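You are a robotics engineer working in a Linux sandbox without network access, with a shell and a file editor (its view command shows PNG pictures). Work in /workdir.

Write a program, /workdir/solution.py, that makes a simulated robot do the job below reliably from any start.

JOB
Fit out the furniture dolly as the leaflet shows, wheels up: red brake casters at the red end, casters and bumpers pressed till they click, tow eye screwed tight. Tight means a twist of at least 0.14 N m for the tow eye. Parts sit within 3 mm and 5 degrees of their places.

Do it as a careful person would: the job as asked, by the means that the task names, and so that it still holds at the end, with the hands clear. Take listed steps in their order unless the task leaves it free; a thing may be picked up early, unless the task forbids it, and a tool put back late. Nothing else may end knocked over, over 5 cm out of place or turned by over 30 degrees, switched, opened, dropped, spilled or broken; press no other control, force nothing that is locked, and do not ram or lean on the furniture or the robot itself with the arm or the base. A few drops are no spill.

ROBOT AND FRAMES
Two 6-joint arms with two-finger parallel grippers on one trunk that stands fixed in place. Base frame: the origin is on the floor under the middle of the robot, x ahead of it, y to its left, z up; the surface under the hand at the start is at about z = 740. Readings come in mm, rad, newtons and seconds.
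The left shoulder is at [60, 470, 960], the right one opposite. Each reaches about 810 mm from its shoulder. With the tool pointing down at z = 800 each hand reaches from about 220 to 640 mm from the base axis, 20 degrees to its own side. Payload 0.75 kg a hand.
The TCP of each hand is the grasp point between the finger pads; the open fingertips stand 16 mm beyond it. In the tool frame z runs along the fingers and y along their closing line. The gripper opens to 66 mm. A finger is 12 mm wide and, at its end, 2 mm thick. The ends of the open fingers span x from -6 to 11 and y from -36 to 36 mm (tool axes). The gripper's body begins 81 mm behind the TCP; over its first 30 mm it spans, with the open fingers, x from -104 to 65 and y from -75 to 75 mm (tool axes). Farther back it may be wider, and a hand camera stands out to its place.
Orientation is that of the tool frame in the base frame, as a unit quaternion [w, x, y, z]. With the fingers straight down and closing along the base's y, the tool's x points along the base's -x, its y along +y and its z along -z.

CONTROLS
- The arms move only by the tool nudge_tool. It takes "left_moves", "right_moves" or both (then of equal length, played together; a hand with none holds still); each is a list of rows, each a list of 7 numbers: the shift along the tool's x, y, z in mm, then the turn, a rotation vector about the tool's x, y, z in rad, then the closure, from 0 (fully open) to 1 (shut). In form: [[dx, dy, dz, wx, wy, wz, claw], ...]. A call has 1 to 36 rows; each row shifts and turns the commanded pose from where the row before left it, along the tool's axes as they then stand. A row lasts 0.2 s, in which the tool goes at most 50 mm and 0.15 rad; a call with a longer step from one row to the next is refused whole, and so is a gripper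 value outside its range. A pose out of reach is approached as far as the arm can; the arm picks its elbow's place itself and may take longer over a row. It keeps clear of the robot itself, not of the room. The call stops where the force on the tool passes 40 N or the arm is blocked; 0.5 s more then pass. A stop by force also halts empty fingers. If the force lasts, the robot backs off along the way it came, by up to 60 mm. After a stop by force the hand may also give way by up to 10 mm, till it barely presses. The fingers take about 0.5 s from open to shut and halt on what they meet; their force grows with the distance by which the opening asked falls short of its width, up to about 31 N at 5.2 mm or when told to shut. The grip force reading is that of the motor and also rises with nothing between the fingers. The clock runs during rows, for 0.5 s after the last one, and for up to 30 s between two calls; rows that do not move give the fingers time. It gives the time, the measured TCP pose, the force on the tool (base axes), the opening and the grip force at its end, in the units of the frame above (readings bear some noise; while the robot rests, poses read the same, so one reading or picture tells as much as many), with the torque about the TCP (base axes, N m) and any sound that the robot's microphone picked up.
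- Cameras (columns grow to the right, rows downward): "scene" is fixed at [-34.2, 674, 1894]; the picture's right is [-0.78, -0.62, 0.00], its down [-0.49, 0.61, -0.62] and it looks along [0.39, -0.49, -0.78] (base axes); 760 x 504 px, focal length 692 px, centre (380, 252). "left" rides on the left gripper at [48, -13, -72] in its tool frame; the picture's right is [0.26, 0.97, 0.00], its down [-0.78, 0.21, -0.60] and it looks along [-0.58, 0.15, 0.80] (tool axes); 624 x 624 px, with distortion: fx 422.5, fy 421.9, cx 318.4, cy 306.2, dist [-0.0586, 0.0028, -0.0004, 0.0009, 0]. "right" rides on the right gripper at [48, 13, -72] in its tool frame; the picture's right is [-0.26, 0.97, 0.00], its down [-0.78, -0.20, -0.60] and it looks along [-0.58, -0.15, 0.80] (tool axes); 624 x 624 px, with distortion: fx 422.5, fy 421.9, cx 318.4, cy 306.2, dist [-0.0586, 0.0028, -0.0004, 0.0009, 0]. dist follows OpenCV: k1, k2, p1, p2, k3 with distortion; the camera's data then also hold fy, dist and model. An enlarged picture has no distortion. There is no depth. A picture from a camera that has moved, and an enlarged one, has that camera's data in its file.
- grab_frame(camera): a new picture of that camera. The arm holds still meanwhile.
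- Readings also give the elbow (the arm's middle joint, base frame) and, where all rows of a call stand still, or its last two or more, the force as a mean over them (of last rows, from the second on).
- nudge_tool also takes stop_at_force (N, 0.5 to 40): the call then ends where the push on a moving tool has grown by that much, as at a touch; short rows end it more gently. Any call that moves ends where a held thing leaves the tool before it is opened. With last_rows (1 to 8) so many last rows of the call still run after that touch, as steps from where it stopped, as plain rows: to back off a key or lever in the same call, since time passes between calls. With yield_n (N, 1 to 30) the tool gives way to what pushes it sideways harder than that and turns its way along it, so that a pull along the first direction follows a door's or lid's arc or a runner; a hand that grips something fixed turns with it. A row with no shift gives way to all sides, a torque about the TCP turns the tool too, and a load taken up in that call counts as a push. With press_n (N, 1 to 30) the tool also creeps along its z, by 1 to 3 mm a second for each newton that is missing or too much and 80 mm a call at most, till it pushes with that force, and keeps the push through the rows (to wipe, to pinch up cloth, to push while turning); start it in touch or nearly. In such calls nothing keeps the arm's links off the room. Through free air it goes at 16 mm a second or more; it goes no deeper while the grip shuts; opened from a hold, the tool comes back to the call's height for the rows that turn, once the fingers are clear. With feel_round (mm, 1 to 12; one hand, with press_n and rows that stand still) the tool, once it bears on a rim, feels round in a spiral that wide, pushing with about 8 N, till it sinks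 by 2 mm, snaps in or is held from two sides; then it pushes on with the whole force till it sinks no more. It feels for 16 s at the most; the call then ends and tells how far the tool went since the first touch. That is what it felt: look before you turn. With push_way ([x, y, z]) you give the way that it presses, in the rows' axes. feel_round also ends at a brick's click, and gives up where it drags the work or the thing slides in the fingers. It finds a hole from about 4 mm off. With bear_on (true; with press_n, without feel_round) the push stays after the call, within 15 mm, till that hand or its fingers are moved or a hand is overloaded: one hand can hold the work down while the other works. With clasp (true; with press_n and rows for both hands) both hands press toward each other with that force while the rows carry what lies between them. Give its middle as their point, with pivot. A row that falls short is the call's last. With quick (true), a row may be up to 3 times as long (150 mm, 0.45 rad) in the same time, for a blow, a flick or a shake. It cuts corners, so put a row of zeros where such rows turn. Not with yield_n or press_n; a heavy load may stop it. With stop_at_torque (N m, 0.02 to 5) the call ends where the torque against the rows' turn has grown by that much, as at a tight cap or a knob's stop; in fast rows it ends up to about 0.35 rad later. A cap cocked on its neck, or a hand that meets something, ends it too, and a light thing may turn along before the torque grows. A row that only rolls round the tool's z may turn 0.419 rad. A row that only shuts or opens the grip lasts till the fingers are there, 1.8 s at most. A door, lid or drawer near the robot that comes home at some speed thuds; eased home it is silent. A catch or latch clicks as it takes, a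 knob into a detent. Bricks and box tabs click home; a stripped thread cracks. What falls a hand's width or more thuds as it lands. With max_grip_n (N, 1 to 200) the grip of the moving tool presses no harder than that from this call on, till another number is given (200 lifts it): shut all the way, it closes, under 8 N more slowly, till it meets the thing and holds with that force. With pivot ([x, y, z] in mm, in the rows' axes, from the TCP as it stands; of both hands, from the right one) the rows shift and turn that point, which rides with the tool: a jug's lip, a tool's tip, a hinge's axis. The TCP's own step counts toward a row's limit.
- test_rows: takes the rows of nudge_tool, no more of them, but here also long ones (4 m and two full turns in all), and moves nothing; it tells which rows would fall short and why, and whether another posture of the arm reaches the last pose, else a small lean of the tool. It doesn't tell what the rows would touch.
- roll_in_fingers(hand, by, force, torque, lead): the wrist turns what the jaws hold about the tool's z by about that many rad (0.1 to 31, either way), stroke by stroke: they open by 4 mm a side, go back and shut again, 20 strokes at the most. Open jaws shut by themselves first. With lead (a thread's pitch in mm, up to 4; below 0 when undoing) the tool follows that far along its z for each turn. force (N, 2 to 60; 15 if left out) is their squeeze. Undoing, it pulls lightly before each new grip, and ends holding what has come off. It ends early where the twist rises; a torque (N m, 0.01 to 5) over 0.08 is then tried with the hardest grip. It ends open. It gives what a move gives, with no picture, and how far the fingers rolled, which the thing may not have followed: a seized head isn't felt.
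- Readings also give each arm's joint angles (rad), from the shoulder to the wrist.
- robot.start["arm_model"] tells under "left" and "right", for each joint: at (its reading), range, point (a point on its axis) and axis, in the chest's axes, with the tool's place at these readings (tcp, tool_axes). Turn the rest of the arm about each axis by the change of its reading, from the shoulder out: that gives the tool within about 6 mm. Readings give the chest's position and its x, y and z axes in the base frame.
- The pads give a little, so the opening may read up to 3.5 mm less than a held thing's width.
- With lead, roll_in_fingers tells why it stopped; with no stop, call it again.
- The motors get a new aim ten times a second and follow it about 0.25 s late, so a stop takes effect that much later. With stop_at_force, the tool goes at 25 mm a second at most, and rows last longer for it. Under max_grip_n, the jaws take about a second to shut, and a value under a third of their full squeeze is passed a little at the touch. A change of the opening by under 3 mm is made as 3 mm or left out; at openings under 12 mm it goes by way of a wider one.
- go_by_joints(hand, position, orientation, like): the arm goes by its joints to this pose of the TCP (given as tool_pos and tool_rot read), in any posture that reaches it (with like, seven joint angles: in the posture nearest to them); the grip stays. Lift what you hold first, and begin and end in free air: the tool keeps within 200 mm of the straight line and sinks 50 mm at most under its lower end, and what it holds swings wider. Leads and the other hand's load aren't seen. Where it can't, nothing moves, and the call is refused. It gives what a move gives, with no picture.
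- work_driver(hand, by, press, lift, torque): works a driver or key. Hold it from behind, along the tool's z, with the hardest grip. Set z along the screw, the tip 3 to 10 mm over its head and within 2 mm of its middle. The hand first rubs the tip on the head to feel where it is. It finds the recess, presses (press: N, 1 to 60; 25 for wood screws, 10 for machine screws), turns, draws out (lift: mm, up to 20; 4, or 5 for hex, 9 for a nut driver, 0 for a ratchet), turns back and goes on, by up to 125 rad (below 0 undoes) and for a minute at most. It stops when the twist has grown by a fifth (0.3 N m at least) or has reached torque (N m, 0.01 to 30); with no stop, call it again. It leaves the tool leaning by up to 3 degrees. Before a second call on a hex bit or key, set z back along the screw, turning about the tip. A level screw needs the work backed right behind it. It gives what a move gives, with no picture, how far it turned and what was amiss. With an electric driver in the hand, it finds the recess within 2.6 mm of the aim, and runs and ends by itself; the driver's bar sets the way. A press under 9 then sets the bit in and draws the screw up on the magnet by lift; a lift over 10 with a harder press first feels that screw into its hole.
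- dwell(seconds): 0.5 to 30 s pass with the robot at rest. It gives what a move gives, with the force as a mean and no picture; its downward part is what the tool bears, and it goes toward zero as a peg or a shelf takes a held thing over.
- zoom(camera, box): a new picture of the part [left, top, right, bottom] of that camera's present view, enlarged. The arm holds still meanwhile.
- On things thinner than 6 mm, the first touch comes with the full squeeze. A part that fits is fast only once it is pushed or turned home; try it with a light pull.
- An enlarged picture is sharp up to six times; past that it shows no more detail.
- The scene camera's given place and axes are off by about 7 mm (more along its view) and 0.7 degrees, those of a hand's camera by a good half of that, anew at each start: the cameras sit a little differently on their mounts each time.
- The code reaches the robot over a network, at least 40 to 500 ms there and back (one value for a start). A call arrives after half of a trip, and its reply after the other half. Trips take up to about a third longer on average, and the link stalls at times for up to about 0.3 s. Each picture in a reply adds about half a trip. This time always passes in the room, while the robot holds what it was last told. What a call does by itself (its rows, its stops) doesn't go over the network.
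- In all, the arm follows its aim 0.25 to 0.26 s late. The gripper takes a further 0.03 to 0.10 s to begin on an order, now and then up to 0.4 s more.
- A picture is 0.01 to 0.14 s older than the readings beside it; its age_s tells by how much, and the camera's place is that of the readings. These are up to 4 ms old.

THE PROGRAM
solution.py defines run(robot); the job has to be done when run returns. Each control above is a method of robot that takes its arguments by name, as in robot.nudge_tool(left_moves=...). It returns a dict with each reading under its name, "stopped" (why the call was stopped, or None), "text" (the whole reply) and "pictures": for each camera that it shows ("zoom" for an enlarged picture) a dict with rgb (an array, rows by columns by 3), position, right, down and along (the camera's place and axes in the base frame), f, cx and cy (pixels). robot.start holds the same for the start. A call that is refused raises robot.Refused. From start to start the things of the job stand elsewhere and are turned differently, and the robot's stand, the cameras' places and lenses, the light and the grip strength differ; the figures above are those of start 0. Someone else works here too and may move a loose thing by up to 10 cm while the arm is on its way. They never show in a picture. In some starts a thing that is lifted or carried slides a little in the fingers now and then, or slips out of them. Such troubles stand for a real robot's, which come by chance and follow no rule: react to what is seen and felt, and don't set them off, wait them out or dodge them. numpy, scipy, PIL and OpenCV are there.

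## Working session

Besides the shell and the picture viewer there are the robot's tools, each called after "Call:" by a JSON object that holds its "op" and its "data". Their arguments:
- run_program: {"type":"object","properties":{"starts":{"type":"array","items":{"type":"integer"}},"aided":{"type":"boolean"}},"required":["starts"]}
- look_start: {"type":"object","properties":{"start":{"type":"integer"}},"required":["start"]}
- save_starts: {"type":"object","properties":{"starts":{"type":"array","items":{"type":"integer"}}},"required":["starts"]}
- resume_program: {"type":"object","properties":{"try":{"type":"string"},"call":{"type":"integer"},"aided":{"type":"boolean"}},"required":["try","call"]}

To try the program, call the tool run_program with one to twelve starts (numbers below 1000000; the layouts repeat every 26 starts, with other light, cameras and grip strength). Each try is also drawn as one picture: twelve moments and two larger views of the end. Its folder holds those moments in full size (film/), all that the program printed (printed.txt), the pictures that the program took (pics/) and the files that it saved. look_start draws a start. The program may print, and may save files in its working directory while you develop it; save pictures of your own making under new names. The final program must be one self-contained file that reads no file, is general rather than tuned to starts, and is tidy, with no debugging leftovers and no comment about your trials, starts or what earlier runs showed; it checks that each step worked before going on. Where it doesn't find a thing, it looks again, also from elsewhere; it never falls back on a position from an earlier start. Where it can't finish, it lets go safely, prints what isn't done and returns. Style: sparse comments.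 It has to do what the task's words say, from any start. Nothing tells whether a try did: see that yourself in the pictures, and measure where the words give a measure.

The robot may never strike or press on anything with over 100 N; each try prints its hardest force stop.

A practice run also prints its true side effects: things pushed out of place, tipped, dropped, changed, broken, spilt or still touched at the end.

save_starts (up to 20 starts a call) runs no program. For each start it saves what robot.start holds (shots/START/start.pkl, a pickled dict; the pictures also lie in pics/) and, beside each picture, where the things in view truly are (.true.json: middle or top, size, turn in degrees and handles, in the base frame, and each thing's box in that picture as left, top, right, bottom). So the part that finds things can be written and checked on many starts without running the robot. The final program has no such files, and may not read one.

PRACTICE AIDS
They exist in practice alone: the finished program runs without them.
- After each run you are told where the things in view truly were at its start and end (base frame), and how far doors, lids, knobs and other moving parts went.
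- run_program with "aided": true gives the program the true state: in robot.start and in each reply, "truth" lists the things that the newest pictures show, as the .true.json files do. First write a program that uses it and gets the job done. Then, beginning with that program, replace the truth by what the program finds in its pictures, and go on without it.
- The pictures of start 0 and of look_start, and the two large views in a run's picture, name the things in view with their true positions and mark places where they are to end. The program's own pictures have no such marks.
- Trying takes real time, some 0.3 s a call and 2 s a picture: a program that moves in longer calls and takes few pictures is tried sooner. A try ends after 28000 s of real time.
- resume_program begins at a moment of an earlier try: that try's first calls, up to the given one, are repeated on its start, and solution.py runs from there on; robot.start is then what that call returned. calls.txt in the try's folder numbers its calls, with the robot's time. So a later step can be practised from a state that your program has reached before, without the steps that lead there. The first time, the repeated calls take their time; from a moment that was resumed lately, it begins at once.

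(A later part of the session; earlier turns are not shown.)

```bash
cd /workdir; cat src/h_plan.py src/g_world.py
```

```text
# ---------------------------------------------------------------- ways to hold a part and to bring it to its place

PINCH = vec(3, 0, 11)                      # where the fingertips hold a part, in the tool's axes
FACES = 6.3                                # the opening on the faces of the eye's ring
GAPE = 24.0                                # how much wider than a part the fingers open for it
RELAY, HANDOVER, TOO_HARD = 3.0, 4.0, 40.0
TWIST = 24                                 # degrees by which a bushing is turned to ease it in
OTHER = {"left": "right", "right": "left"}
SIDE = {"left": 1, "right": -1}


def stacked(poses):
    return np.array([pose.R for pose in poses]), np.array([pose.p for pose in poses])


def composed(outer, inner):
    """Every pose of one stack applied to every pose of another."""
    (Ra, pa), (Rb, pb) = outer, inner
    return Ra[:, None] @ Rb, pa[:, None] + pb @ np.swapaxes(Ra, 1, 2)


def sprinkled(solids, spacing):
    ends = np.concatenate([solid.ends for solid in solids])
    points = np.concatenate([np.linspace(a, b, 2 + int(norm(b - a) / spacing)) for a, b in ends])
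    return points[np.unique(np.round(points / (0.4 * spacing)), axis=0, return_index=True)[1]]


@functools.lru_cache(None)
def part_points(kind):
    return sprinkled(SHAPES[kind], 20)


@functools.lru_cache(None)
def hand_points(opening):
    return sprinkled(finger_shapes(opening), 16), sprinkled(carriage_shapes(opening) + PALM, 32)


class Grip:
    """The tool's pose in the axes of the part that it holds."""

    def __init__(self, tool, width, cost=0.0, mounts=0, swivels=False, gape=None):
        """`mounts` is the greatest lean of the hand, in degrees, at which this grip may fit the part."""
        self.tool, self.width, self.cost, self.mounts, self.swivels = tool, width, cost, mounts, swivels
        self.gape = gape or min(round(width + GAPE), OPENING)
        lean = math.atan2(-tool.R[2, 0], -tool.R[2, 2]) / DEG
        # The camera sees a part's tip best when it is on the lower side of a leaning hand.
        self.mount_cost = max(15 - lean, 0) / 35 + (max(abs(lean) - 30, 0) / 14) ** 2 if -tool.R[2, 2] > math.cos(mounts * DEG) else np.inf

    def slid(self, tool):
        return Grip(tool, self.width, self.cost, self.mounts, self.swivels, self.gape)

    def narrowed(self):
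        return Grip(self.tool, self.width, self.cost + 1.5, self.mounts, self.swivels, round(self.width + 11))


def pinches(centre, closing, approach, angles, width, cost=0.0, pinch=PINCH, **uses):
    grips = []
    for angle, y in itertools.product(angles, (closing, -closing)):
        z = turn(closing * angle * DEG) @ approach
        R = np.stack([np.cross(y, z), y, z], 1)
        grips.append(Grip(Pose(centre - R @ pinch, R), width, cost, **uses))
    return grips


def both_ways(*angles):
    return sorted({sign * angle for angle in angles for sign in (1, -1)})


ROUND = [turn(EZ * angle * DEG) @ EX for angle in range(0, 180, 20)]
CASTER_GRIPS = (pinches(vec(2, 0, 24), EY, -EZ, both_ways(0, 15, 28, 38, 46, 54), 25.3, mounts=62)
                + pinches(AXLE, EY, -EZ, (0, 20, 35, 50, 65), 25.3, 0.5)
                + pinches(vec(0, 0, -11), EX, EZ, both_ways(45, 60, 75), 9.0, 0.5)
                + pinches(vec(0, 0, -15), EX, EZ, both_ways(90), 9.0, 0.8)
                + [grip for angle in (-30, 0, 30) for grip in pinches(AXLE, turn(EY * angle * DEG) @ EX, turn(EY * angle * DEG) @ EZ,
                                                                      both_ways(55, 90, 110, 130), 49.0, 1.0, swivels=True)])
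GRIPS = {"plain caster": CASTER_GRIPS, "brake caster": CASTER_GRIPS,
         "bushing": [grip for way in ROUND for grip in pinches(vec(0, 0, 6), way, -EZ, both_ways(0, 18, 30, 42, 52), 26.5, mounts=62)
                     + pinches(vec(0, 0, 5), way, -EZ, both_ways(90, 135), 26.5, 1.0)],
         "bumper": (pinches(vec(0, 0, 15), EX, -EZ, both_ways(0, 15, 28, 38, 46, 54), 33.0, mounts=62)
                    + pinches(vec(0, 0, 13), EX, -EZ, both_ways(135), 33.0, 1.0)
                    + pinches(vec(0, 0, 13), EZ, EX, both_ways(0, 45, 135) + [180], 25.0, 1.0)),
         "eye": (pinches(-EZ * EYE_SHANK, EY, -EZ, [0], FACES, pinch=EZ * 32.5, mounts=11, gape=44)
                 + pinches(-EZ * EYE_SHANK, EY, -EZ, both_ways(5), FACES, 1.0, EZ * 33.0, mounts=11, gape=44)
                 + pinches(-EZ * EYE_SHANK, EY, -EZ, both_ways(9), FACES, 2.2, EZ * 33.5, mounts=11, gape=44)
                 + pinches(vec(0, 0, RING), EX, -EZ, both_ways(0, 25, 42, 54, 66), 33.2, 4.0))}


class Relief:
    """The heights of all that a hand must keep clear of."""

    def __init__(self, heights):
        self.heights = heights
        # For the fingers, then for the hand's body: heights widened by a margin, and the cost of dipping into them.
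        self.levels = [[(heights - 3, np.inf), (widened(heights, 3) - 3, 2.0), (widened(heights, 9) - 3, 0.5)],
                       [(widened(heights, 6) + 3, np.inf), (widened(heights, 9) + 9, 2.0), (widened(heights, 18) + 16, 0.5)]]

    def crowding(self, R, p, groups):
        cost = np.zeros(len(p))
        for points, levels in zip(groups, self.levels):
            at = (R.reshape(-1, 3) @ points.T).reshape(len(p), 3, -1).swapaxes(1, 2) + p[:, None]
            cells = cells_of(at)
            cost += np.max([np.where((at[..., 2] < heights[cells]).any(1), price, 0) for heights, price in levels], 0)
        return cost

    def cost(self, arm, poses, grips, lift=35):
        """How awkward each grip is at each pose of a part, and a little above it."""
        R, p = composed(stacked(poses), stacked([grip.tool for grip in grips]))
        cost = np.maximum(arm.strain(R, p), arm.strain(R, p + lift * EZ) - 0.5) + [grip.cost for grip in grips]
        cost[np.outer([abs(pose.R[2, 1]) < 0.95 for pose in poses], [grip.swivels for grip in grips])] = np.inf
        gapes = np.array([grip.gape for grip in grips])
        for gape in set(gapes):
            tried = np.isfinite(cost) & (gapes == gape)
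            if tried.any():
                cost[tried] += self.crowding(R[tried], p[tried], hand_points(gape))
        return cost


def clashes(grips, others):
    """The cost of two hands holding one part at once, for each pair of grips, as they come and go."""
    def reaching(held, coming):
        clouds = [grip.tool @ np.concatenate([np.concatenate(hand_points(opening)) - back * EZ for opening, back in
                                              ((round(grip.width), 0), (grip.gape, 0), (grip.gape, 25))]) for grip in coming]
        starts, cloud = np.cumsum([0] + [len(points) for points in clouds[:-1]]), np.concatenate(clouds)
        room = []
        for grip in held:
            points = grip.tool.inv() @ cloud
            gaps = [solid.distance(points) * (1 if k < 2 else 0.45) for k, solid in enumerate(hand_shapes(grip.width))]
            room.append(np.minimum.reduceat(np.min(gaps, 0), starts))
        return np.array(room)

    room = np.minimum(reaching(grips, others), reaching(others, grips).T)
    return np.where(room > 5, np.maximum(11 - room, 0) / 3, np.inf)


@functools.lru_cache(None)
def caster_clashes(grips):
    """A caster held by its wheel swings, so it is neither given nor taken that way."""
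    firm = [[k for k, grip in enumerate(some) if not grip.swivels] for some in (grips, CASTER_GRIPS)]
    cost = np.full((len(grips), len(CASTER_GRIPS)), np.inf)
    if firm[0]:
        cost[np.ix_(*firm)] = clashes([grips[k] for k in firm[0]], [CASTER_GRIPS[k] for k in firm[1]])
    return cost


MEETING_TURNS = Rotation.random(900, random_state=1).as_matrix()


class Route:
    """The cheapest way of a part to any of some poses: at once, set down to be taken anew, or from hand to hand."""

    def __init__(self, world, thing, goals, mounting=True, holding=None):
        self.world, self.thing, self.goals, self.mounting, self.arms = world, thing, goals, mounting, world.body.arms
        self.relief = Relief(world.heights(thing))
        self.grips = GRIPS[thing.kind] + [holding] * bool(holding)
        extra = [grip.mount_cost for grip in self.grips] if mounting else world.hazard(thing, stacked(goals)[1])[:, None]
        self.direct = {hand: self.relief.cost(arm, goals, self.grips) + extra for hand, arm in self.arms.items()}
        if mounting and thing.kind == "bushing":           # the arm must be free to twist it on to a neighbouring goal
            self.direct = {hand: np.maximum(cost, np.minimum(np.roll(cost, 1, 0), np.roll(cost, -1, 0)) - 0.5)
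                           for hand, cost in self.direct.items()}
        self.to_go = {hand: self.direct[hand].min(0) for hand in HANDS}
        self.rests, self.meetings = [], []

    def widen(self, cost):
        """Take in the ways by a resting place or the other hand, unless the direct one is cheap enough."""
        if cost < RELAY or self.rests or self.meetings:
            return self
        self.rests = self.world.rests(self.thing, self.goals[0].p, self.mounting)
        if self.rests:
            self.resting = {hand: self.relief.cost(arm, self.rests, self.grips) for hand, arm in self.arms.items()}
            self.relay = RELAY + self.world.hazard(self.thing, stacked(self.rests)[1])
        if self.thing.kind in CASTERS:
            self.meetings = [Pose((self.world.front + 95, 0, TABLE + 150), R) for R in MEETING_TURNS]
            pointing = composed(stacked(self.meetings), stacked([grip.tool for grip in self.grips]))[0][..., 1, 2]
            self.meeting = {hand: self.relief.cost(arm, self.meetings, self.grips) + 8 * np.maximum(SIDE[hand] * pointing + 0.2, 0)
                            for hand, arm in self.arms.items()}
            self.clash = caster_clashes(tuple(CASTER_GRIPS))
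            if len(self.grips) > len(CASTER_GRIPS):
                self.clash = np.pad(np.vstack([self.clash, caster_clashes((self.grips[-1],))]), ((0, 0), (0, 1)), constant_values=np.inf)
        for _ in range(3):
            self.to_go = {hand: np.min([cost.min(0) for cost in self.ways(hand).values()], 0) for hand in HANDS}
        return self

    def ways(self, hand):
        """For each kind of next step, the whole cost by the part's next pose and the grip held now."""
        ways, usual = {"goal": self.direct[hand]}, slice(len(GRIPS[self.thing.kind]))
        if self.rests:
            onward = np.min([(self.resting[taker] + self.to_go[taker])[:, usual].min(1) for taker in HANDS], 0)
            ways["rest"] = self.resting[hand] + (onward + self.relay)[:, None]
        if self.meetings:
            onward = self.meeting[OTHER[hand]] + self.to_go[OTHER[hand]]
            ways["hand over"] = self.meeting[hand] + HANDOVER + np.stack(
                [(onward[:, np.isfinite(row)] + row[np.isfinite(row)]).min(1, initial=np.inf) for row in self.clash], 1)
        return ways

    def first(self):
        """The cost from where the part lies, and the hand and grip to take it by."""
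        return self.widen(self.taking()[0]).taking()

    def taking(self):
        grips, pose = self.grips + [grip.narrowed() for grip in self.grips], self.thing.pose
        costs = np.array([self.relief.cost(self.arms[hand], [pose], grips)[0] + np.tile(self.to_go[hand], 2) for hand in HANDS])
        for hand, tool in self.thing.failed:
            costs[HANDS.index(hand)] += [2.5 * (norm(rotvec(tool.T @ (pose @ grip.tool).R)) < 0.3) for grip in grips]
        hand, grip = np.unravel_index(costs.argmin(), costs.shape)
        return costs.min(), HANDS[hand], grips[grip]

    def next(self, hand):
        """The cost from the grip held now, the step to take, the part's pose at it and the other hand's grip."""
        self.widen(self.direct[hand][:, -1].min())
        step, costs = min(((step, costs[:, -1]) for step, costs in self.ways(hand).items()), key=lambda way: way[1].min())
        k, taken = costs.argmin(), None
        if step == "hand over":
            taken = self.grips[(self.meeting[OTHER[hand]][k] + self.to_go[OTHER[hand]] + self.clash[-1]).argmin()]
        return costs[k], step, {"goal": self.goals, "rest": self.rests, "hand over": self.meetings}[step][k], taken


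# ---------------------------------------------------------------- the places on the frame, and moving the frame into reach

class Seat:
    def __init__(self, kind, point, name):
        self.kind, self.point, self.name, self.thing, self.tries = kind, point, name, None, 0
        self.poses = spun(Pose(point), 180 if kind == "bumper" else TWIST)

    def goals(self, frame):
        return [frame @ pose for pose in self.poses]

    def holds(self, thing, frame):
        return norm((thing.pose.p - frame @ self.point)[:2]) < 9 and tilt_of(thing.pose.R) < 20 * DEG


class Hole:
    """A pose for a part in the frame or a block, which goes along with what is learnt of them."""

    def __init__(self, world, pose):
        self.body, self.block = world.body, world.block_under(pose.p)
        self.local = self.carrier.inv() @ pose

    @property
    def carrier(self):
        return flat(*self.block.pose.p[:2], self.block.pose.yaw, self.block.pose.p[2]) if self.block else self.body.frame

    @property
    def pose(self):
        return self.carrier @ self.local


def leaflet_steps():
    """The seats to fill, step by step."""
    ends = {-1: "plain", 1: "red"}
    return [[Seat("bumper", vec(PIN_X * end, 0, BAR_TOP), f"the bumper at the {ends[end]} end") for end in ends],
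            [Seat("eye", INSERT, "the tow eye")],
            [Seat("bushing", socket, f"a bushing at the {ends[np.sign(socket[0])]} end") for socket in SOCKETS],
            *[[Seat(kind, socket + FLANGE * EZ, f"a {kind} at the {ends[end]} end") for socket in SOCKETS if socket[0] * end > 0]
              for end, kind in ((-1, "plain caster"), (1, "brake caster"))]]


def reach_cost(arm, seat, frames):
    """How hard it is for an arm to fill a seat at each pose of the frame, with nothing in the way."""
    grips = [grip for grip in GRIPS[seat.kind] if np.isfinite(grip.mount_cost)]
    if seat.kind == "bumper":
        R, p = composed(frames, stacked([Pose(seat.point) @ grip.tool for grip in grips]))
        return (arm.strain(R, p + 20 * EZ) + [grip.mount_cost for grip in grips]).min(1)
    radii = np.arange(200.0, 900.0, 10)
    grips = [grip for grip in grips if abs(grip.tool.R[0, 1]) > 0.99] if seat.kind == "bushing" else grips
    yaws = (np.arange(4) * 90 + TWIST / 2) * DEG
    poses = [flat(*(arm.shoulder[:2] + (r, 0)), yaw, TABLE + seat.point[2] + 20) for r in radii for yaw in yaws]
    cost = arm.strain(*composed(stacked(poses), stacked([grip.tool for grip in grips]))) + [grip.mount_cost for grip in grips]
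    places = frames[1] + frames[0] @ seat.point
    table = np.minimum(cost.reshape(len(radii), -1).min(1), TOO_HARD)
    return np.interp(np.linalg.norm((places - arm.shoulder)[:, :2], axis=1), radii, table)


RAIL_GRIPS = [grip for x in range(-105, 106, 35) for y in (-82.5, 82.5)
              for grip in pinches(vec(x, y, RAIL_TOP - 8), EY, -EZ, both_ways(0, 16, 32, 44), 54.0, 0.5 * (abs(x) > 80))]
< truncated lines 277-341 >
...return np.where(borne(world, frames, seat.point), cost, np.inf)

    cost = 1.5 * need(seat) + sum(np.minimum(need(other), 9) * (0.7 if other.kind in ("bumper", "eye") else 0.35) for other in later)
    cost += np.linalg.norm(moves * (1, 1, 200), axis=1) / 120 + 4 * (np.abs(wrap(places[:, 2] - world.first_yaw)) > 28.5 * DEG)
    keep = np.argsort(cost)[:2500]
    keep = keep[cost[keep] < 2 * TOO_HARD]
    # The frame goes straight, or first toward the robot and then sideways and round.
    share = np.linspace(0, 1, 7)[:, None]
    legs = np.array([np.tile(share, 3), np.clip(np.hstack([2 * share, 2 * share - 1, 2 * share - 1]), 0, 1)])
    paths = (here + moves[keep, None, None] * legs).reshape(-1, len(share), 3)
    cost = (cost[keep, None] + (0, 0.3)).ravel()
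    blocking = {}
    for thing in world.things:
        if not thing.body and norm(thing.pose.p[:2] - here[:2]) < 520:
            points = (thing.pose @ part_points(thing.kind))[:, :2]
            points = points if thing.kind in FIXTURES else points[ConvexHull(points).vertices]
            room = room_beside(paths, points)
            blocking[thing] = room.min(1) < min(10, room[0, 0] - 1)
            cost += np.where(blocking[thing], RELAY if thing.kind in ("bushing", "bumper") else np.inf, 0)
    offered = []
    for k in np.argsort(cost):
        if np.isfinite(cost[k]) and all(norm((paths[k, -1] - place) * (1, 1, 200)) > 32 for place in offered):
            offered.append(paths[k, -1])
            yield Shift(paths[k], [thing for thing in blocking if blocking[thing][k]])


# ---------------------------------------------------------------- what stands on the table

FIXTURES = ("bushing block", "caster block", "tray")
PLAIN, FAINT = ("brake caster", "bumper", "bushing"), ("plain caster", "eye")   # the faint ones are as grey as the table
PARTS = PLAIN + FAINT
WANTED = {"bushing block": 1, "caster block": 1, "tray": 1, "brake caster": 2, "plain caster": 2, "bumper": 2, "bushing": 4, "eye": 1}
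FULL_MERIT = {"frame": 12000, "bushing block": 3000, "caster block": 2000, "tray": 6000, "brake caster": 700,
              "plain caster": 500, "bumper": 1500, "bushing": 300, "eye": 150}
FULL_SCORE = {"frame": 0.7, "caster block": 0.7, "tray": 0.8, "brake caster": 0.85, "plain caster": 0.85, "eye": 0.85}
CELL, MAP_LOW, MAP_HIGH = 3.0, vec(90, -720), vec(870, 690)
MAP = np.stack(np.meshgrid(*[np.arange(a, b, CELL) for a, b in zip(MAP_LOW, MAP_HIGH)], indexing="ij"), -1)
MAP_POINTS = np.dstack([MAP, np.full(MAP.shape[:2], TABLE)])


def spun(pose, step=20, period=360):
    return [pose.turned(turn(EZ * angle * DEG)) for angle in range(0, period, step)]


def cells_of(points):
    at = np.clip(np.rint((points[..., :2] - MAP_LOW) / CELL).astype(int), 0, np.subtract(MAP.shape[:2], 1))
    return at[..., 0], at[..., 1]


def heights_of(scene):
    heights = np.full(MAP.shape[:2], TABLE, np.float32)
    tops = [pose @ solid.corners for solids, pose in scene for solid in solids]
    for corners in sorted(tops, key=lambda corners: corners[:, 2].max()):
        outline = cv2.convexHull(np.stack(cells_of(corners)[::-1], 1).astype(np.int32))
        cv2.fillConvexPoly(heights, outline, float(max(corners[:, 2].max(), TABLE)))
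    return heights


def widened(heights, radius):
    size = 2 * round(radius / CELL) + 1
    return cv2.dilate(heights, cv2.getStructuringElement(cv2.MORPH_ELLIPSE, (size, size)))


def room_from(blocked):
    return ndimage.distance_transform_edt(~blocked) * CELL


def quality(kind, fit):
    return fit.score / FULL_SCORE.get(kind, 1) * min(fit.merit / FULL_MERIT[kind], 1)


class Thing:
    """A block or a part. One that sits on the frame keeps its pose in the frame's axes."""

    def __init__(self, kind, pose):
        self.kind, self.home, self.failed = kind, pose, []
        self.fitted = self.clicked = False
        self.place(pose)

    def place(self, pose, body=None):
        self.local, self.body = pose, body

    @property
    def pose(self):
        return self.body.frame @ self.local if self.body else self.local

    @property
    def middle(self):
        corners = LOOKS[self.kind].corners
        return self.pose @ ((corners.min(0) + corners.max(0)) / 2)


class Find:
    """What one picture suggests, and its fits in the pictures that have been asked about it."""

    def __init__(self, kind, fit, evidence, odds):
        self.kind, self.fit, self.evidence, self.odds = kind, fit, evidence, odds
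        self.middle, self.checks = Thing(kind, fit.pose).middle, {}

    @property
    def quality(self):
        return self.odds * quality(self.kind, self.fit)


class World:
    def __init__(self, body):
        self.body, self.things, self.first_yaw = body, [], body.frame.yaw
        self.front, self.left, self.refuted = 240.0, 520.0, []
        self.clear = np.zeros(MAP.shape[:2], bool)
        self.beyond, self.leeway = np.zeros(MAP.shape[:2]), np.inf

    def of(self, *kinds):
        return [thing for thing in self.things if thing.kind in kinds]

    def loose(self, *kinds):
        return [thing for thing in self.of(*kinds) if not thing.fitted]

    def missing(self, kinds=PARTS):
        return [kind for kind in kinds if len(self.of(kind)) < WANTED[kind]]

    def scene(self, without=None, near=None):
        things = [thing for thing in self.things if thing is not without
                  and (near is None or norm((thing.middle - near)[:2]) < 190)]
        return [(SHAPES["frame"], self.body.frame)] + [(SHAPES[thing.kind], thing.pose) for thing in things]

    def inside(self, points):
        right = min([thing.pose.p[1] - 230 for thing in self.of("caster block")], default=-560)
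        x, y = points[..., 0], points[..., 1]
        return (x > self.front - 15) & (x < 790) & (y > right) & (y < self.left + 15) & (self.beyond[cells_of(points)] < self.leeway)

    def holes(self, kind, without=None):
        """The free holes in which this kind of part can stand."""
        holes = []
        if kind in (*CASTERS, "eye"):
            holes += [block.pose @ hole for block in self.of("caster block") for hole in CASTER_HOLES]
        if kind == "bushing":
            holes += [self.body.frame @ socket for socket in SOCKETS]
            holes += [block.pose @ hole for block in self.of("bushing block") for hole in BUSHING_HOLES]
        if kind == "eye":
            holes += [self.body.frame @ (INSERT + 4 * EZ)] + [block.pose @ EYE_HOLE for block in self.of("bushing block")]
        taken = [thing.pose.p for thing in self.things if thing is not without and thing.kind not in FIXTURES]
        return [hole for hole in holes if all(norm(hole - point) > 20 for point in taken)]

    def in_hole(self, thing, pose):
        return tilt_of(pose.R) < 20 * DEG and any(norm(pose.p - hole) < 7 for hole in self.holes(thing.kind, thing))

    def block_under(self, point):
        for block in self.of(*FIXTURES[:2]):
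            if np.all(np.abs(block.pose.inv() @ point - EZ * BLOCK_TOP) < (50, 68, 6)):
                return block

    def on_frame(self, point):
        return np.all(np.abs(self.body.frame.inv() @ point)[:2] < (165, 112))

    def settle(self, thing, pose):
        """Note where a loose thing is. On the frame it goes along with it, and a block takes along what stands in it."""
        for part in self.loose(*PARTS) if thing.kind in FIXTURES else ():
            if self.block_under(part.pose.p) is thing:
                part.place(pose @ thing.pose.inv() @ part.pose)
        local = self.body.frame.inv() @ pose
        carried = self.on_frame(pose.p) and (local @ LOOKS[thing.kind].corners)[:, 2].min() > 6
        thing.place(*((local, self.body) if carried else (pose,)))

    def level(self):
        """A function for the height of what a part could rest on at a point."""
        heights = heights_of(self.scene()[:1] + [(SHAPES[block.kind], block.pose) for block in self.of(*FIXTURES)])
        return lambda point: heights[cells_of(point)]

    def finds(self, picture, kinds):
        """What a picture suggests of the missing things of these kinds."""
        if not self.missing(kinds):
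            return []
        found, level, evidence = [], self.level(), Evidence(picture, self.scene(), even="tray" not in kinds)
        for kind in self.missing(kinds):
            count, holes = WANTED[kind] - len(self.of(kind)) + 3, self.holes(kind)
            for fit in evidence.search(kind, self.inside, count, holes, level if kind in PARTS else lambda point: TABLE):
                if norm(fit.pose.p - picture.pose.p) > 400 and any(kind == k and norm(fit.pose.p - p) < 20 for k, p in self.refuted):
                    continue
                upright = tilt_of(fit.pose.R) < 20 * DEG
                odds = 1.0 if upright != (kind in CASTERS) else 0.6 if kind == "eye" else 0.85
                found.append(Find(kind, fit, evidence, 1.15 if upright and any(norm(fit.pose.p - hole) < 7 for hole in holes) else odds))
        return found

    def has_room_for(self, find):
        rivals, room = (FIXTURES, 70) if find.kind in FIXTURES else (PARTS, 20)
        return self.missing([find.kind]) and all(norm(find.middle - other.middle) > room for other in self.of(*rivals))

    def map_table(self, pictures, leeway):
        """Find the table's edges, where it is bare, and the job's area; parts are then sought up to `leeway` mm beyond that."""
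        taken = heights_of(self.scene()) > TABLE
        xs, ys = MAP[taken].T
        fronts, lefts, unshaded, clear = [], [], room_from(taken) > 20, np.zeros_like(taken)
        for picture in pictures:
            evidence = Evidence(picture, self.scene())
            pixels = picture.project(MAP_POINTS)
            seen = picture.has_in_view(MAP_POINTS) & (sample(evidence.bare.astype(np.float32), pixels / evidence.STEP) > 0.99)
            clear |= seen & (sample(evidence.unexplained.astype(np.float32), pixels / evidence.STEP) < 2.5)
            tone = np.where((seen & unshaded)[..., None], tones(picture.colours(pixels)) * (1, 2.5, 2.5), np.nan)
            rows, columns = MAP[:, 0, 0], MAP[0, :, 1]
            fronts += first_edge(tone[rows < xs.min() + 15][::-1][:, np.abs(columns) < 420], rows[rows < xs.min() + 15][::-1])
            lefts += first_edge(tone[(rows > xs.min()) & (rows < 760)][:, columns > ys.max() - 15].swapaxes(0, 1),
                                columns[columns > ys.max() - 15])
        self.front = sorted(fronts)[len(fronts) // 2] if fronts else xs.min() - 10
        self.left = sorted(lefts)[(len(lefts) - 1) // 2] if lefts else ys.max() + 10
        # Behind and to the right of the job's things stand the leaflet and other work.
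        outline = np.concatenate([MAP[taken], [(MAP_LOW[0], ys.min() - 30), (MAP_LOW[0], MAP_HIGH[1]), (xs.max() - 30, MAP_HIGH[1])]])
        area = np.zeros(MAP.shape[:2], np.uint8)
        cv2.fillConvexPoly(area, cv2.convexHull(np.stack(cells_of(outline)[::-1], 1).astype(np.int32)), 1)
        self.beyond, self.leeway = room_from(area > 0), leeway
        self.clear = (ndimage.binary_closing(clear, iterations=2) | ndimage.binary_dilation(taken, iterations=5))
        self.clear &= (MAP[..., 0] > self.front) & (MAP[..., 1] < self.left) & (self.beyond < 10)

    def backdrop(self):
        return (TABLE + np.clip(2.2 * (self.beyond - 18), 0, 190)).astype(np.float32)

    def heights(self, without=None):
        return np.maximum(heights_of(self.scene(without)), self.backdrop())

    def on_table(self, thing, stances=None, avoid=False, count=16, arms=None):
        """Poses of a part at bare places on the table, spread out, those that the arms reach best first."""
        if stances is None:
            stances = [LOOKS[thing.kind].stances[(1 if thing.pose.R[2, 1] < 0 else 2) if thing.kind in CASTERS else 0]]
        turned = []
        for stance in stances:
            corners = stance @ LOOKS[thing.kind].corners
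            turned += [spin @ stance.moved(-(corners.min(0) + corners.max(0)) / 2 * (1, 1, 0)) for spin in spun(Pose(), 30)]
        outlines = np.array([pose @ part_points(thing.kind) for pose in turned])
        room = room_from(~self.clear | (heights_of(self.scene(thing)) > TABLE) | avoid)
        points = MAP_POINTS[::3, ::3][room[::3, ::3] > 30]
        far = np.max([np.linalg.norm(points - arm.shoulder, axis=1) for arm in arms or self.body.arms.values()], 0)
        spots, poses = [], []
        far = np.maximum(far, 480) + 50 * self.hazard(thing, points)
        for point in points[np.argsort(far - 2 * np.minimum(room[cells_of(points)], 65))]:
            if len(spots) < count and all(norm(point - spot) > 30 + 4 * len(spots) for spot in spots):
                fitting = np.flatnonzero(room[cells_of(outlines + point)].min(1) > 16)
                spots += [point] * bool(len(fitting))
                poses += [turned[k].moved(point) for k in fitting]
        return poses

    def rests(self, thing, goal, due):
        """Poses in which a part may be set down on its way; in the frame only if its step is due."""
        holes = [hole for hole in self.holes(thing.kind, thing) if (due or self.block_under(hole)) and norm(hole - goal) > 20]
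        poses = [pose for hole in holes for pose in spun(Pose(hole), 30)]
        if thing.kind in CASTERS:
            others = [other.pose @ AXLE for other in self.loose(*CASTERS) if other is not thing]
            poses = [pose for pose in poses if all(norm(pose @ AXLE - axle) > 60 for axle in others)]
        if thing.kind in (*CASTERS, "eye"):
            return poses + (self.on_table(thing, count=10) if tilt_of(thing.pose.R) > 60 * DEG else [])
        poses += self.on_table(thing)
        # What lies the wrong way up is turned over in two steps.
        if thing.kind == "bumper" and tilt_of(thing.pose.R) > 60 * DEG:
            poses += self.on_table(thing, LOOKS["bumper"].stances[3:], count=5)
        if thing.kind == "bushing" and tilt_of(thing.pose.R) > 120 * DEG:
            poses += self.on_table(thing, LOOKS["bushing"].stances[1:2], count=5)
        return poses

    def hazard(self, thing, points):
        """The cost of leaving a part at each of these points: on the table a bushing may topple and roll."""
        x, y, z = points.T
        margin = np.minimum(x - self.front, self.left - y)
        return (thing.kind == "bushing") * (z < TABLE + SHANK + 3) * (1 + np.maximum(130 - margin, 0) / 30)


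def first_edge(tone, places):
    """The first place at which the tone changes along the whole of a line, as a list of one or none."""
    change = tone[3:] - tone[:-3]
    strength = [norm(np.median(line[np.isfinite(line[:, 0])], 0)) if np.isfinite(line[:, 0]).sum() > 0.4 * len(line) else -1 for line in change]
    for k in range(2, len(strength) - 1):
        if strength[k] > 0.05 and strength[k] >= strength[k + 1] and 0 <= strength[k - 2] < strength[k]:
            return [(places[k] + places[k + 3]) / 2]
    return []
```

```bash
cd /workdir; cat src/i_eyes.py src/c_parts.py
```

```text
# ---------------------------------------------------------------- moving about and looking

WAIT = {hand: Pose((290, 440 * side, 960), downward(0)) for hand, side in SIDE.items()}
PARK = {hand: Pose((236, 618 * side, 1000), downward(40 * DEG * side)) for hand, side in SIDE.items()}
# Places of the left hand, with its yaw and tilt, from which the table is first looked over; the right one's mirror them.
SURVEY = [(420, 320, 1040, 0, -30), (540, 320, 1000, -90, -30), (460, 320, 1040, -120, -30), (500, 130, 900, -130, 0),
          (500, 80, 1000, -30, 15), (380, 120, 930, -20, 0), (400, 60, 960, 0, 15), (370, 0, 900, 50, 12), (340, 200, 1040, 90, -30)]
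GOOD_SCORE = {"eye": 0.6, "plain caster": 0.52, "brake caster": 0.52, "caster block": 0.5, "tray": 0.5}


def good(kind, fit):
    return fit.score > GOOD_SCORE.get(kind, 0.6) and fit.count > 20


def weight_of(fit):
    return fit.count * fit.score ** 2


class Looker:
    """Takes the hands about over the table and keeps what is known of it up to date."""

    def __init__(self, robot):
        self.body = Body(robot)
        self.arms, self.world = self.body.arms, World(self.body)
        self.loads = {}                    # for a hand that holds a part: the part and the grip
        self.last_seen = None              # where a part has just gone missing
        self.calibrated = dict.fromkeys(("scene", *HANDS), 0)

    def carried(self, hand):
        return self.loads[hand][0] if hand in self.loads else None

    def way_to(self, arm, goal):
        """Poses that lead up, across and down to a goal, clear of the table's things and the other hand."""
        points = np.concatenate(hand_points(OPENING))
        if arm.name in self.loads:
            thing, grip = self.loads[arm.name]
            points = np.concatenate([points, grip.tool.inv() @ part_points(thing.kind)])
        start, other = arm.tool, self.arms[OTHER[arm.name]].tool.p
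        level = max(start.p[2], goal.p[2])
        ends = [Pose((*pose.p[:2], level), pose.R) for pose in (start, goal)]
        beside = [pose.moved(EY * SIDE[arm.name] * 100 * (norm(pose.p - other) < 300)) for pose in ends]
        if norm(goal.p - start.p) < 30 and norm(rotvec(start.R.T @ goal.R)) < 0.2:
            return [goal]
        heights = widened(self.world.heights(self.carried(arm.name)), 21)
        path = [arm.tool_at(q) for q in arm.line(*map(arm.solve, beside))] + ends + beside
        cloud = np.concatenate([pose @ points for pose in path])
        rise = np.clip((heights[cells_of(cloud)] + 20 - cloud[:, 2]).max(), 0, 140)
        way = [start]
        for pose in [pose.moved(EZ * rise) for pose in (ends[0], *beside, ends[1])]:
            way += [pose] * bool(norm(gap(pose, way[-1]) * (1, 1, 1, 100, 100, 100)) > 6)
        return way[1:] + [goal]

    def travel(self, arm, goal, opening=None):
        if opening is not None:
            arm.claw = 1 - opening / OPENING
        self.body.follow({arm: self.way_to(arm, goal)})

    def send(self, places, hands=HANDS):
        routes = {self.arms[hand]: self.way_to(self.arms[hand], places[hand]) for hand in hands
                  if norm(self.arms[hand].tool.p - places[hand].p) > 40}
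        if routes:
            self.body.follow(routes)

    def make_room_for(self, arm):
        other = self.arms[OTHER[arm.name]]
        if other.tool.p[1] * SIDE[other.name] < 400:
            self.send(WAIT, [other.name])

    def overlook(self, arm, point, distance=200, like=None):
        """A picture of a point from above, by whichever attitude of the hand is easiest."""
        like, mount = arm.tool.R if like is None else like, arm.mount()
        sight = mount.p + distance * mount.R @ unit(vec(0, -0.16, 1))
        attitudes = [downward(yaw * DEG, tilt * DEG) for yaw in range(0, 360, 15) for tilt in (-30, -15, 0, 15, 30)]
        views = [Grip(Pose(-R @ sight, R), OPENING, norm(rotvec(R.T @ like)) / 2 + max((R @ unit(sight - mount.p))[2] + 0.85, 0) * 5)
                 for R in attitudes]
        cost = Relief(self.world.heights() + 18).cost(arm, [Pose(point)], views, lift=0)[0]
        if not np.isfinite(cost.min()):
            if distance > 400:
                raise Trouble("a place is out of sight")
            return self.overlook(arm, point, distance + 60, like)
        self.make_room_for(arm)
        self.travel(arm, Pose(point) @ views[cost.argmin()].tool, OPENING)
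        return self.body.photo(arm.name)

    def nearer_arm(self, point):
        return min(self.arms.values(), key=lambda arm: norm(point - arm.shoulder))

    def surroundings(self, picture, without=None):
        """What may hide or back a thing in a picture: the things on the table and those in the hands."""
        held = {thing: (SHAPES[thing.kind], (picture.tool if hand == picture.camera else self.arms[hand].tool) @ grip.tool.inv())
                for hand, (thing, grip) in self.loads.items()}
        things = [(thing, held.get(thing) or (SHAPES[thing.kind], thing.pose)) for thing in self.world.things if thing is not without]
        return [shape for _, shape in things if picture.camera == "scene" or norm(shape[1].p - picture.pose.p) < 450]

    def see_frame(self, picture, shift=4.0, tilt=1.0):
        """Learn from the frame in a picture; tells whether it is seen."""
        body, others = self.body, self.surroundings(picture)
        frame, doubt = body.frame, np.sqrt(np.diag(body.cov)[Body.SLOTS["frame"]])
        cov = about(spread(shift, tilt), frame.p - picture.pose.p) + spread((doubt[0], doubt[1], 0), 0, doubt[2] / DEG)
        distance = (picture.pose.p[2] - TABLE - RAIL_TOP) * 1.2
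        radius = np.clip(picture.f[0] * (1.5 * (shift + doubt[0]) / distance + tilt * DEG), 20, 110)
        spins = (0, -1, 1) if tilt > 2 or doubt[2] > 1.5 * DEG else (0,)
        guesses = [frame.turned(turn(EZ * spin * max(doubt[2], 3 * DEG))) for spin in spins]
        fit = locate(picture, SHAPES["frame"], guesses, cov, radius, others, tries=1 + len(spins))
        fit = refine(picture, SHAPES["frame"], fit.pose, cov, others, prior=frame, reaches=(4, 3, 2.5))
        if fit.score < 0.42 or fit.count < 45:
            return False
        noise = about(spread(0.5, 0.15), frame.p - picture.pose.p) if picture.camera != "scene" else spread(0.5, 0.15)
        for _ in range(2):
            state, cov, surprise = body.learn(picture, fit, lambda state: flat(*state[Body.SLOTS["frame"]]), noise)
            if surprise < 30:
                break
            body.doubt_frame(6, 2)
        body.accept(state, cov)
        body.aim(picture)
        return True

    def check_frame(self, picture, doubt=1.0):
        """The same from close by, where the hand's place beside the frame is what counts."""
        self.body.doubt_arm(self.arms[picture.camera], doubt)
        self.body.doubt_frame(doubt / 2, doubt / 5)
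        return self.see_frame(picture) or self.see_frame(picture, 12, 2.5)

    def see(self, picture, thing, play, pose=None, cov=None):
        """The fit of a thing within `play` mm of where it is expected."""
        pose, others = pose or thing.pose, self.world.scene()[:1] + self.surroundings(picture, thing)
        spins = range(-20, 21, 5) if thing.kind == "eye" else (0,) if play < 10 or thing.kind == "bushing" else (0, -12, 12)
        guesses = [pose.turned(turn(EZ * spin * DEG), pose @ LOOKS[thing.kind].patch) for spin in spins]
        if thing.kind == "eye":
            return find_eye(picture, guesses, play, others, cov)
        radius = np.clip(picture.f[0] * play / norm(pose.p - picture.pose.p), 12, 70)
        cov = spread((play / 2, play / 2, 2), 0.5 if thing.kind in FIXTURES else 2.5, 7) if cov is None else cov
        return locate(picture, SHAPES[thing.kind], guesses, cov, radius, others)

    def see_block(self, picture, block):
        """The fit of a block, also if it has been moved."""
        fit = self.see(picture, block, 14)
        if not good(block.kind, fit):
            evidence = Evidence(picture, self.world.scene(block))
            for found in evidence.search(block.kind, lambda points: np.linalg.norm(points - block.pose.p, axis=-1) < 160, 2):
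                fit = found if quality(block.kind, found) > 0.7 and found.score > fit.score + 0.1 else fit
            if fit.pose.R[:, 0] @ block.pose.R[:, 0] < 0:
                fit.pose = fit.pose.turned(turn(EZ * math.pi))
        return fit

    def review(self, picture):
        """Refit the loose things that a hand's picture shows."""
        for thing in self.world.loose(*FIXTURES) + self.world.loose(*PARTS):
            in_view = picture.has_in_view(thing.middle, 35) and norm(thing.middle - picture.pose.p) < 340
            if in_view and thing not in map(self.carried, HANDS):
                fit = self.see_block(picture, thing) if thing.kind in FIXTURES[:2] else self.see(picture, thing, 14)
                if good(thing.kind, fit):
                    self.world.settle(thing, fit.pose)

    def confirm(self, picture, thing):
        """Make sure of where a part lies. One that is not there, nor close by, counts as missing from now on."""
        world = self.world
        best = max((self.see(picture, thing, 18, pose) for pose in look_alikes(thing.kind, thing.pose)), key=weight_of)
        # A part on its side looks much alike in several poses, so all of them are tried.
        if not good(thing.kind, best) or tilt_of(thing.pose.R) > 30 * DEG and best.score < 0.85:
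            world.things.remove(thing)
            for find in world.finds(picture, [thing.kind]):
                close = norm(find.fit.pose.p - thing.pose.p) < (60 if good(thing.kind, best) else 200)
                if close and find.quality > 0.5 and find.fit.score > best.score + 0.03:
                    best = find.fit
            if not good(thing.kind, best):
                world.refuted.append((thing.kind, thing.pose.p))
                self.last_seen = thing.middle
                raise Trouble(f"the {thing.kind} is not where it was")
            world.things.append(thing)
        world.settle(thing, best.pose)

    def belief(self, find, views):
        """How sure a find is once the sharpest pictures of its place are asked, and the pose that they bear out best."""
        views = sorted((view for view in views if view is find.evidence.picture or view.has_in_view(find.middle, 15)),
                       key=lambda view: norm(find.middle - view.pose.p) / view.f[0])[:6]
        for view in views:
            if view not in find.checks:
                find.checks[view] = [self.see(view, Thing(find.kind, pose), 9) for pose in look_alikes(find.kind, find.fit.pose)]
        fits = max(zip(*map(find.checks.get, views)), key=lambda fits: sum(map(weight_of, fits)))
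        agreeing = [fit for fit in fits if norm(Thing(find.kind, fit.pose).middle - find.middle) < 9 + 5 * (find.kind in FIXTURES)]
        scores = [min(fit.score / FULL_SCORE.get(find.kind, 1), 1) * (1 if fit in agreeing else 0.6) for fit in fits]
        support = np.mean((sorted(scores, reverse=True) + [0.6] * 3)[:4])
        return 0.35 * min(find.quality, 1) + 0.65 * support, max(agreeing, key=weight_of, default=find.fit).pose

    def take_in(self, pool, views, bar):
        """Accept finds, the surest first; what one explains no longer counts for another."""
        world = self.world
        while True:
            pool[:] = [find for find in pool if find.quality > 0.3 and world.has_room_for(find)]
            belief, pose, find = max(((*self.belief(find, views), find) for find in pool), key=lambda it: it[0], default=(0, 0, 0))
            if belief < bar:
                return
            pool.remove(find)
            world.things.append(Thing(find.kind, pose))
            world.settle(world.things[-1], pose)
            for evidence in {other.evidence for other in pool}:
                evidence.explain(find.kind, pose)
            for other in pool:
                if norm(other.middle - find.middle) < 150:
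                    other.fit.merit, other.checks = min(other.fit.merit, other.evidence.match(other.kind, other.fit.pose, 1.5)[0]), {}

    def gather(self, pictures, views, pool, *stages):
        """Find missing things in pictures, some kinds after others, and check them in the views; doubtful finds stay in the pool."""
        for kinds, picture in itertools.product(stages, pictures):
            pool += self.world.finds(picture, kinds)
            self.take_in(pool, views, 0.74)

    def scene_views(self):
        """The scene camera's whole picture, then enlarged ones of the table's right, middle and left."""
        self.send(PARK)
        pictures = [self.body.photo("scene")]
        for ys in ((-480, -140), (-170, 170), (140, 480)):
            pixels = pictures[0].project(np.array(list(itertools.product((250, 730), ys, (TABLE, TABLE + 60)))))
            low, high = np.maximum(pixels.min(0), 0), np.minimum(pixels.max(0), pictures[0].size)
            if (high - low).min() > 30:
                pictures.append(self.body.photo("scene", (*low, *high)))
        return pictures

    def sweep(self, unsure=()):
        """Pictures of the whole table by all cameras; a hand whose camera's mount is unsure calibrates it on the way."""
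        pictures, unsure = self.scene_views(), set(unsure)
        for (hand, side), (x, y, z, yaw, tilt) in itertools.product(SIDE.items(), SURVEY):
            self.make_room_for(self.arms[hand])
            self.travel(self.arms[hand], Pose((x, y * side, max(z, 990 * (hand in self.loads))), downward(yaw * side * DEG, tilt * DEG)))
            if hand in unsure and self.body.calibrate_mount(self.body.photo(hand)).score > 0.4:
                unsure.remove(hand)
            pictures.append(self.body.photo(hand))
        return pictures

    def find_frame(self, pictures):
        """Find the frame where most of the pictures agree, and calibrate the arms and cameras by it."""
        body = self.body
        fits = [fit for picture in pictures for fit in Evidence(picture, []).search("frame", self.world.inside, 2)]
        groups = [[other for other in fits if norm(gap(other.pose, fit.pose) * (1, 1, 1, 230, 230, 230)) < 70] for fit in fits]
        group = max(groups, key=lambda group: sum(fit.rank for fit in group), default=[])
        if all(quality("frame", fit) < 0.55 for fit in group):
            raise Lost("the frame is nowhere to be seen")
        mean = np.average([gap(fit.pose, group[0].pose) for fit in group], 0, [fit.rank ** 2 for fit in group])
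        body.reset_frame(stepped(group[0].pose, mean), 25, 2)
        shown = {picture: picture.has_in_view(body.frame @ part_points("frame")).mean() for picture in pictures}
        for picture in sorted(pictures, key=lambda picture: (picture.camera == "scene", -shown[picture])):
            if shown[picture] > 0.15:
                body.aim(picture)
                doubt = (10, 0.8) if picture.camera == "scene" else (10, 4) if self.calibrated[picture.camera] < 2 else (6, 2.5)
                self.calibrated[picture.camera] += self.see_frame(picture, *doubt)
        for picture in pictures:
            body.aim(picture)

    def find_anew(self):
        """Look the table over again for the frame and what may have been pushed aside."""
        pictures = self.sweep()
        self.find_frame(pictures)
        for picture in pictures:
            self.review(picture)

    def look_over(self, points):
        for point in points:
            with contextlib.suppress(Trouble):
                yield self.overlook(self.nearer_arm(point), point, 270)

    def search(self, kinds, views, pool):
        """Look for the missing parts of these kinds: where one was last, by the scene camera, at doubtful finds, everywhere."""
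        world = self.world

        def rounds():
            yield from ([picture] for picture in self.look_over([self.last_seen] * (self.last_seen is not None)))
            if not any(view.camera == "scene" for view in views):
                yield self.scene_views()[1:]
            hints = []
            for find in sorted(pool, key=lambda find: -self.belief(find, views)[0]):
                hints += [find.middle] * all(norm(find.middle - hint) > 60 for hint in hints)
            side = np.mean([-1 if kind in CASTERS else 1 for kind in world.missing(kinds)])
            grid = [vec(x, y, TABLE) for y in (-300, -150, 0, 150, 300, 440, -440) for x in (360, 510, 660)]
            for picture in self.look_over(hints[:4] + sorted(grid, key=lambda point: abs(point[1] - 280 * side))):
                yield [picture]

        for pictures in rounds() if world.missing(kinds) else ():
            for picture in pictures:
                self.review(picture)
            views += pictures
            self.gather(pictures, views, pool, *([kind for kind in stage if kind in kinds] for stage in (PLAIN, FAINT)))
            if not world.missing(kinds):
                break
        else:
            self.take_in(pool, views, 0.62)
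        self.last_seen = None

    def survey(self):
        """Look the table over with all cameras, calibrate them and the arms by the frame, and find all the things."""
        body, world = self.body, self.world
        unsure = [hand for hand in HANDS if body.calibrate_mount(body.develop(hand, body.first_pictures[hand])).score < 0.4]
        pictures = self.sweep(unsure)
        self.find_frame(pictures)
        world.first_yaw = body.frame.yaw
        views, pool = [picture for picture in pictures[1:] if self.calibrated[picture.camera]], []
        self.gather(views, views, pool, FIXTURES[:1], FIXTURES[1:], PLAIN)
        world.map_table(views, 130)
        self.gather(views, views, pool, FAINT)
        world.leeway = np.inf
        self.search(PARTS, views, pool)
        world.map_table(views, 70)

    def check_load(self, arm, picture):
        """Fit the held part in the fingers; tells whether it has slid much."""
        thing, grip = self.loads[arm.name]
        if arm.opening < grip.width - 4.5:
            raise Trouble(f"the {thing.kind} has slipped")
        if grip.width == FACES:
            return False                   # held by its faces, the eye shows too little of itself
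        shape, others = SHAPES[thing.kind], self.world.scene()[:1] + self.surroundings(picture, thing)
        expected, pinch, axes = picture.tool @ grip.tool.inv(), picture.tool @ PINCH, picture.tool.R
        backdrop = "table" if unit(pinch - picture.pose.p)[2] < -0.6 else None
        free = 20 if grip.swivels else 4 if thing.kind == "eye" else 1.2
        best, sure = Fit(expected), GOOD_SCORE.get(thing.kind, 0.6) + 0.12
        for shift, pitch, pitches in ((1.5, 3, (0,)), (3, 5, (0, -7, 7)), (6, 12, range(-35, 36, 7))):
            cov = about(spread((shift, 0.6, shift), (free, pitch, free), axes=axes), expected.p - pinch)
            guesses = [expected.turned(turn(axes[:, 1] * angle * DEG), pinch) for angle in pitches]
            if thing.kind == "eye":
                fit = find_eye(picture, guesses, 1.5 * shift, others, cov)
            else:
                fit = locate(picture, shape, guesses, cov, 8 * shift, others, backdrop, tries=1 + len(pitches) // 3)
            # Between the pads a part can slide and swing, but not move across them.
            across = (fit.pose @ (expected.inv() @ pinch) - pinch) @ axes[:, 1]
            if abs(across) < 2.2 and fit.score > best.score + 0.05:
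                best = fit
            if best.score > sure:
                break
        if best.score < sure - 0.35:
            return False
        self.loads[arm.name] = thing, grip.slid(best.pose.inv() @ picture.tool)
        change = gap(best.pose, expected)
        return norm(change[:3]) > 7 or norm(np.cross(change[3:], expected.R[:, 2])) > 10 * DEG


# ---------------------------------------------------------------- the things, in their own axes (mm)

RAIL_TOP, BAR_TOP, BLOCK_TOP = 41.0, 22.0, 34.0
FLANGE, SHANK, STEM, EYE_SHANK, RING = 10.0, 28.0, 30.0, 11.0, 22.0
SOCKETS = [vec(x, y, RAIL_TOP) for x in (-125, 125) for y in (-82.5, 82.5)]
INSERT = vec(0, -82.5, RAIL_TOP)
PIN_X, PIN_Y, PIN_HEIGHT = 152.3, 24.0, 17.0
AXLE = vec(14, 0, 43)


def frame_shape():
    solids = [disc(8, "brass", INSERT, used=False), disc(4.15, "hole", INSERT, thick=0.12)]
    for side in (-1, 1):
        solids += [box((-160, 160), (55 * side, 110 * side), (BAR_TOP, RAIL_TOP), "wood"),
                   box((90 * side, 160 * side), (-110, 110), (2, BAR_TOP), "red" if side > 0 else "wood"),
                   box((91 * side, 159 * side), (-109, 109), (0, 2), "void", used=False),
                   box((147.5, 159), (56.5 * side, 108.5 * side), (RAIL_TOP, RAIL_TOP + 0.06), "red")]
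        for end in (-1, 1):
            solids += [disc(4, "screw", (101 * end, y * side, RAIL_TOP), thick=0.5) for y in (65.5, 99.5)]
            solids.append(lathe([(3, 0), (3, PIN_HEIGHT - 4), (1.5, PIN_HEIGHT)], "steel",
                                (PIN_X * end, PIN_Y * side, BAR_TOP), sides=12, used=False))
    return solids + [disc(9.25, "hole", socket) for socket in SOCKETS]


def bushing_shape():
    return [lathe([(14.15, 0), (14.15, FLANGE)], "white"), disc(7, "bore", (0, 0, FLANGE)),
            lathe([(6.5, -SHANK), (9, 3.5 - SHANK), (9, 0)], "white")]


def bumper_shape():
    return [box((-17, 17), (-40, 40), (0, 25.8), "black"), box((-12.2, 12.2), (-12.2, 12.2), (25.8, 26), "yellow"),
            *[disc(3.9, "void", (0, y, 25.8)) for y in (-PIN_Y, PIN_Y)]]


def caster_shape(paint):
    tread = [(22.5, -9), (24.25, -8.25), (25, -6.5), (25, 6.5), (24.25, 8.25), (22.5, 9)]
    plate = [(-13.8, 12), (13.6, 12)] + [(AXLE[0] + 7.7 * math.cos(a), AXLE[2] + 7.7 * math.sin(a))
                                         for a in np.arange(5) * math.pi / 4]
    solids = [lathe(tread, paint, AXLE, EY), lathe([(15, -9.2), (15, 9.2)], "hub", AXLE, EY),
              lathe([(14, 0), (16, 2), (16, 10), (14, 12)], "steel"),
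              lathe([(3.2, -STEM), (5, 6 - STEM), (5, 0)], "steel", sides=16)]
    solids += [Solid([(x, side * y, z) for x, z in plate for y in (10.8, 12.8)], "steel") for side in (-1, 1)]
    return solids + [box((12, 40), (-10.5, 10.5), (11.7, 15.5), "red")] * (paint == "red")


def eye_shape():
    ring = [[((13.9 + 3.9 * math.cos(b)) * math.cos(a), 3.9 * math.sin(b), RING + (13.9 + 3.9 * math.cos(b)) * math.sin(a))
             for b in np.arange(12) * math.pi / 6] for a in np.arange(15) * math.pi / 7]
    return [lathe([(9.8, 0), (9.8, 2.9)], "steel"), disc(9.8, "screw", (0, 0, 2.9)),
            lathe([(3, -EYE_SHANK), (4, 1 - EYE_SHANK), (4, 0)], "steel", sides=16),
            *[Solid(a + b, "steel") for a, b in zip(ring, ring[1:])]]


def block_shape(half, holes, radius):
    return [box((-half[0], half[0]), (-half[1], half[1]), (0, BLOCK_TOP), "block"),
            *[disc(radius, "hole", hole) for hole in holes]]


def finger_shapes(opening):
    wedge = [(8.4, -0.07, 16), (-1.6, -0.07, 16), (8.3, 1.85, 16), (-1.6, 1.85, 16),
             (22.7, 7.2, -36), (-19.9, 4.9, -36), (18.9, 24.25, -36), (-19.9, 24.25, -36)]
    return [Solid([(x, side * (opening / 2 + y), z) for x, y, z in wedge], "finger") for side in (-1, 1)]


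def carriage_shapes(opening):
    steps = [(5, -36), (27, -36), (-5, -55), (42, -70), (-5, -81), (42, -81)]
    return [Solid([(x, side * (opening / 2 + y), z) for x in (-24, 24) for y, z in steps], "finger") for side in (-1, 1)]


PALM = [box((-30, 30), (-62, 62), (-111, -81), "finger"), box((-104, -50), (-21, 21), (-140, -88), "finger"),
        box((30, 65), (-28, 28), (-100, -66), "finger"), box((-35, 35), (-35, 35), (-215, -111), "finger")]


def hand_shapes(opening):
    return finger_shapes(opening) + carriage_shapes(opening) + PALM


BUSHING_HOLES = [vec(x, y, BLOCK_TOP) for x in (-30, 30) for y in (-55, 0)]
EYE_HOLE = vec(0, 55, BLOCK_TOP)
CASTER_HOLES = [vec(x, y, BLOCK_TOP) for x in (-35, 35) for y in (-40, 40)]
SHAPES = {"frame": frame_shape(), "bushing": bushing_shape(), "bumper": bumper_shape(), "eye": eye_shape(),
          "plain caster": caster_shape("grey"), "brake caster": caster_shape("red"),
          "bushing block": block_shape((55, 80), BUSHING_HOLES, 9.8),
          "caster block": block_shape((60, 70), CASTER_HOLES, 6.2),
          "tray": [box((-64, 64), (-49, 49), (0, 28), "tray")]}
```

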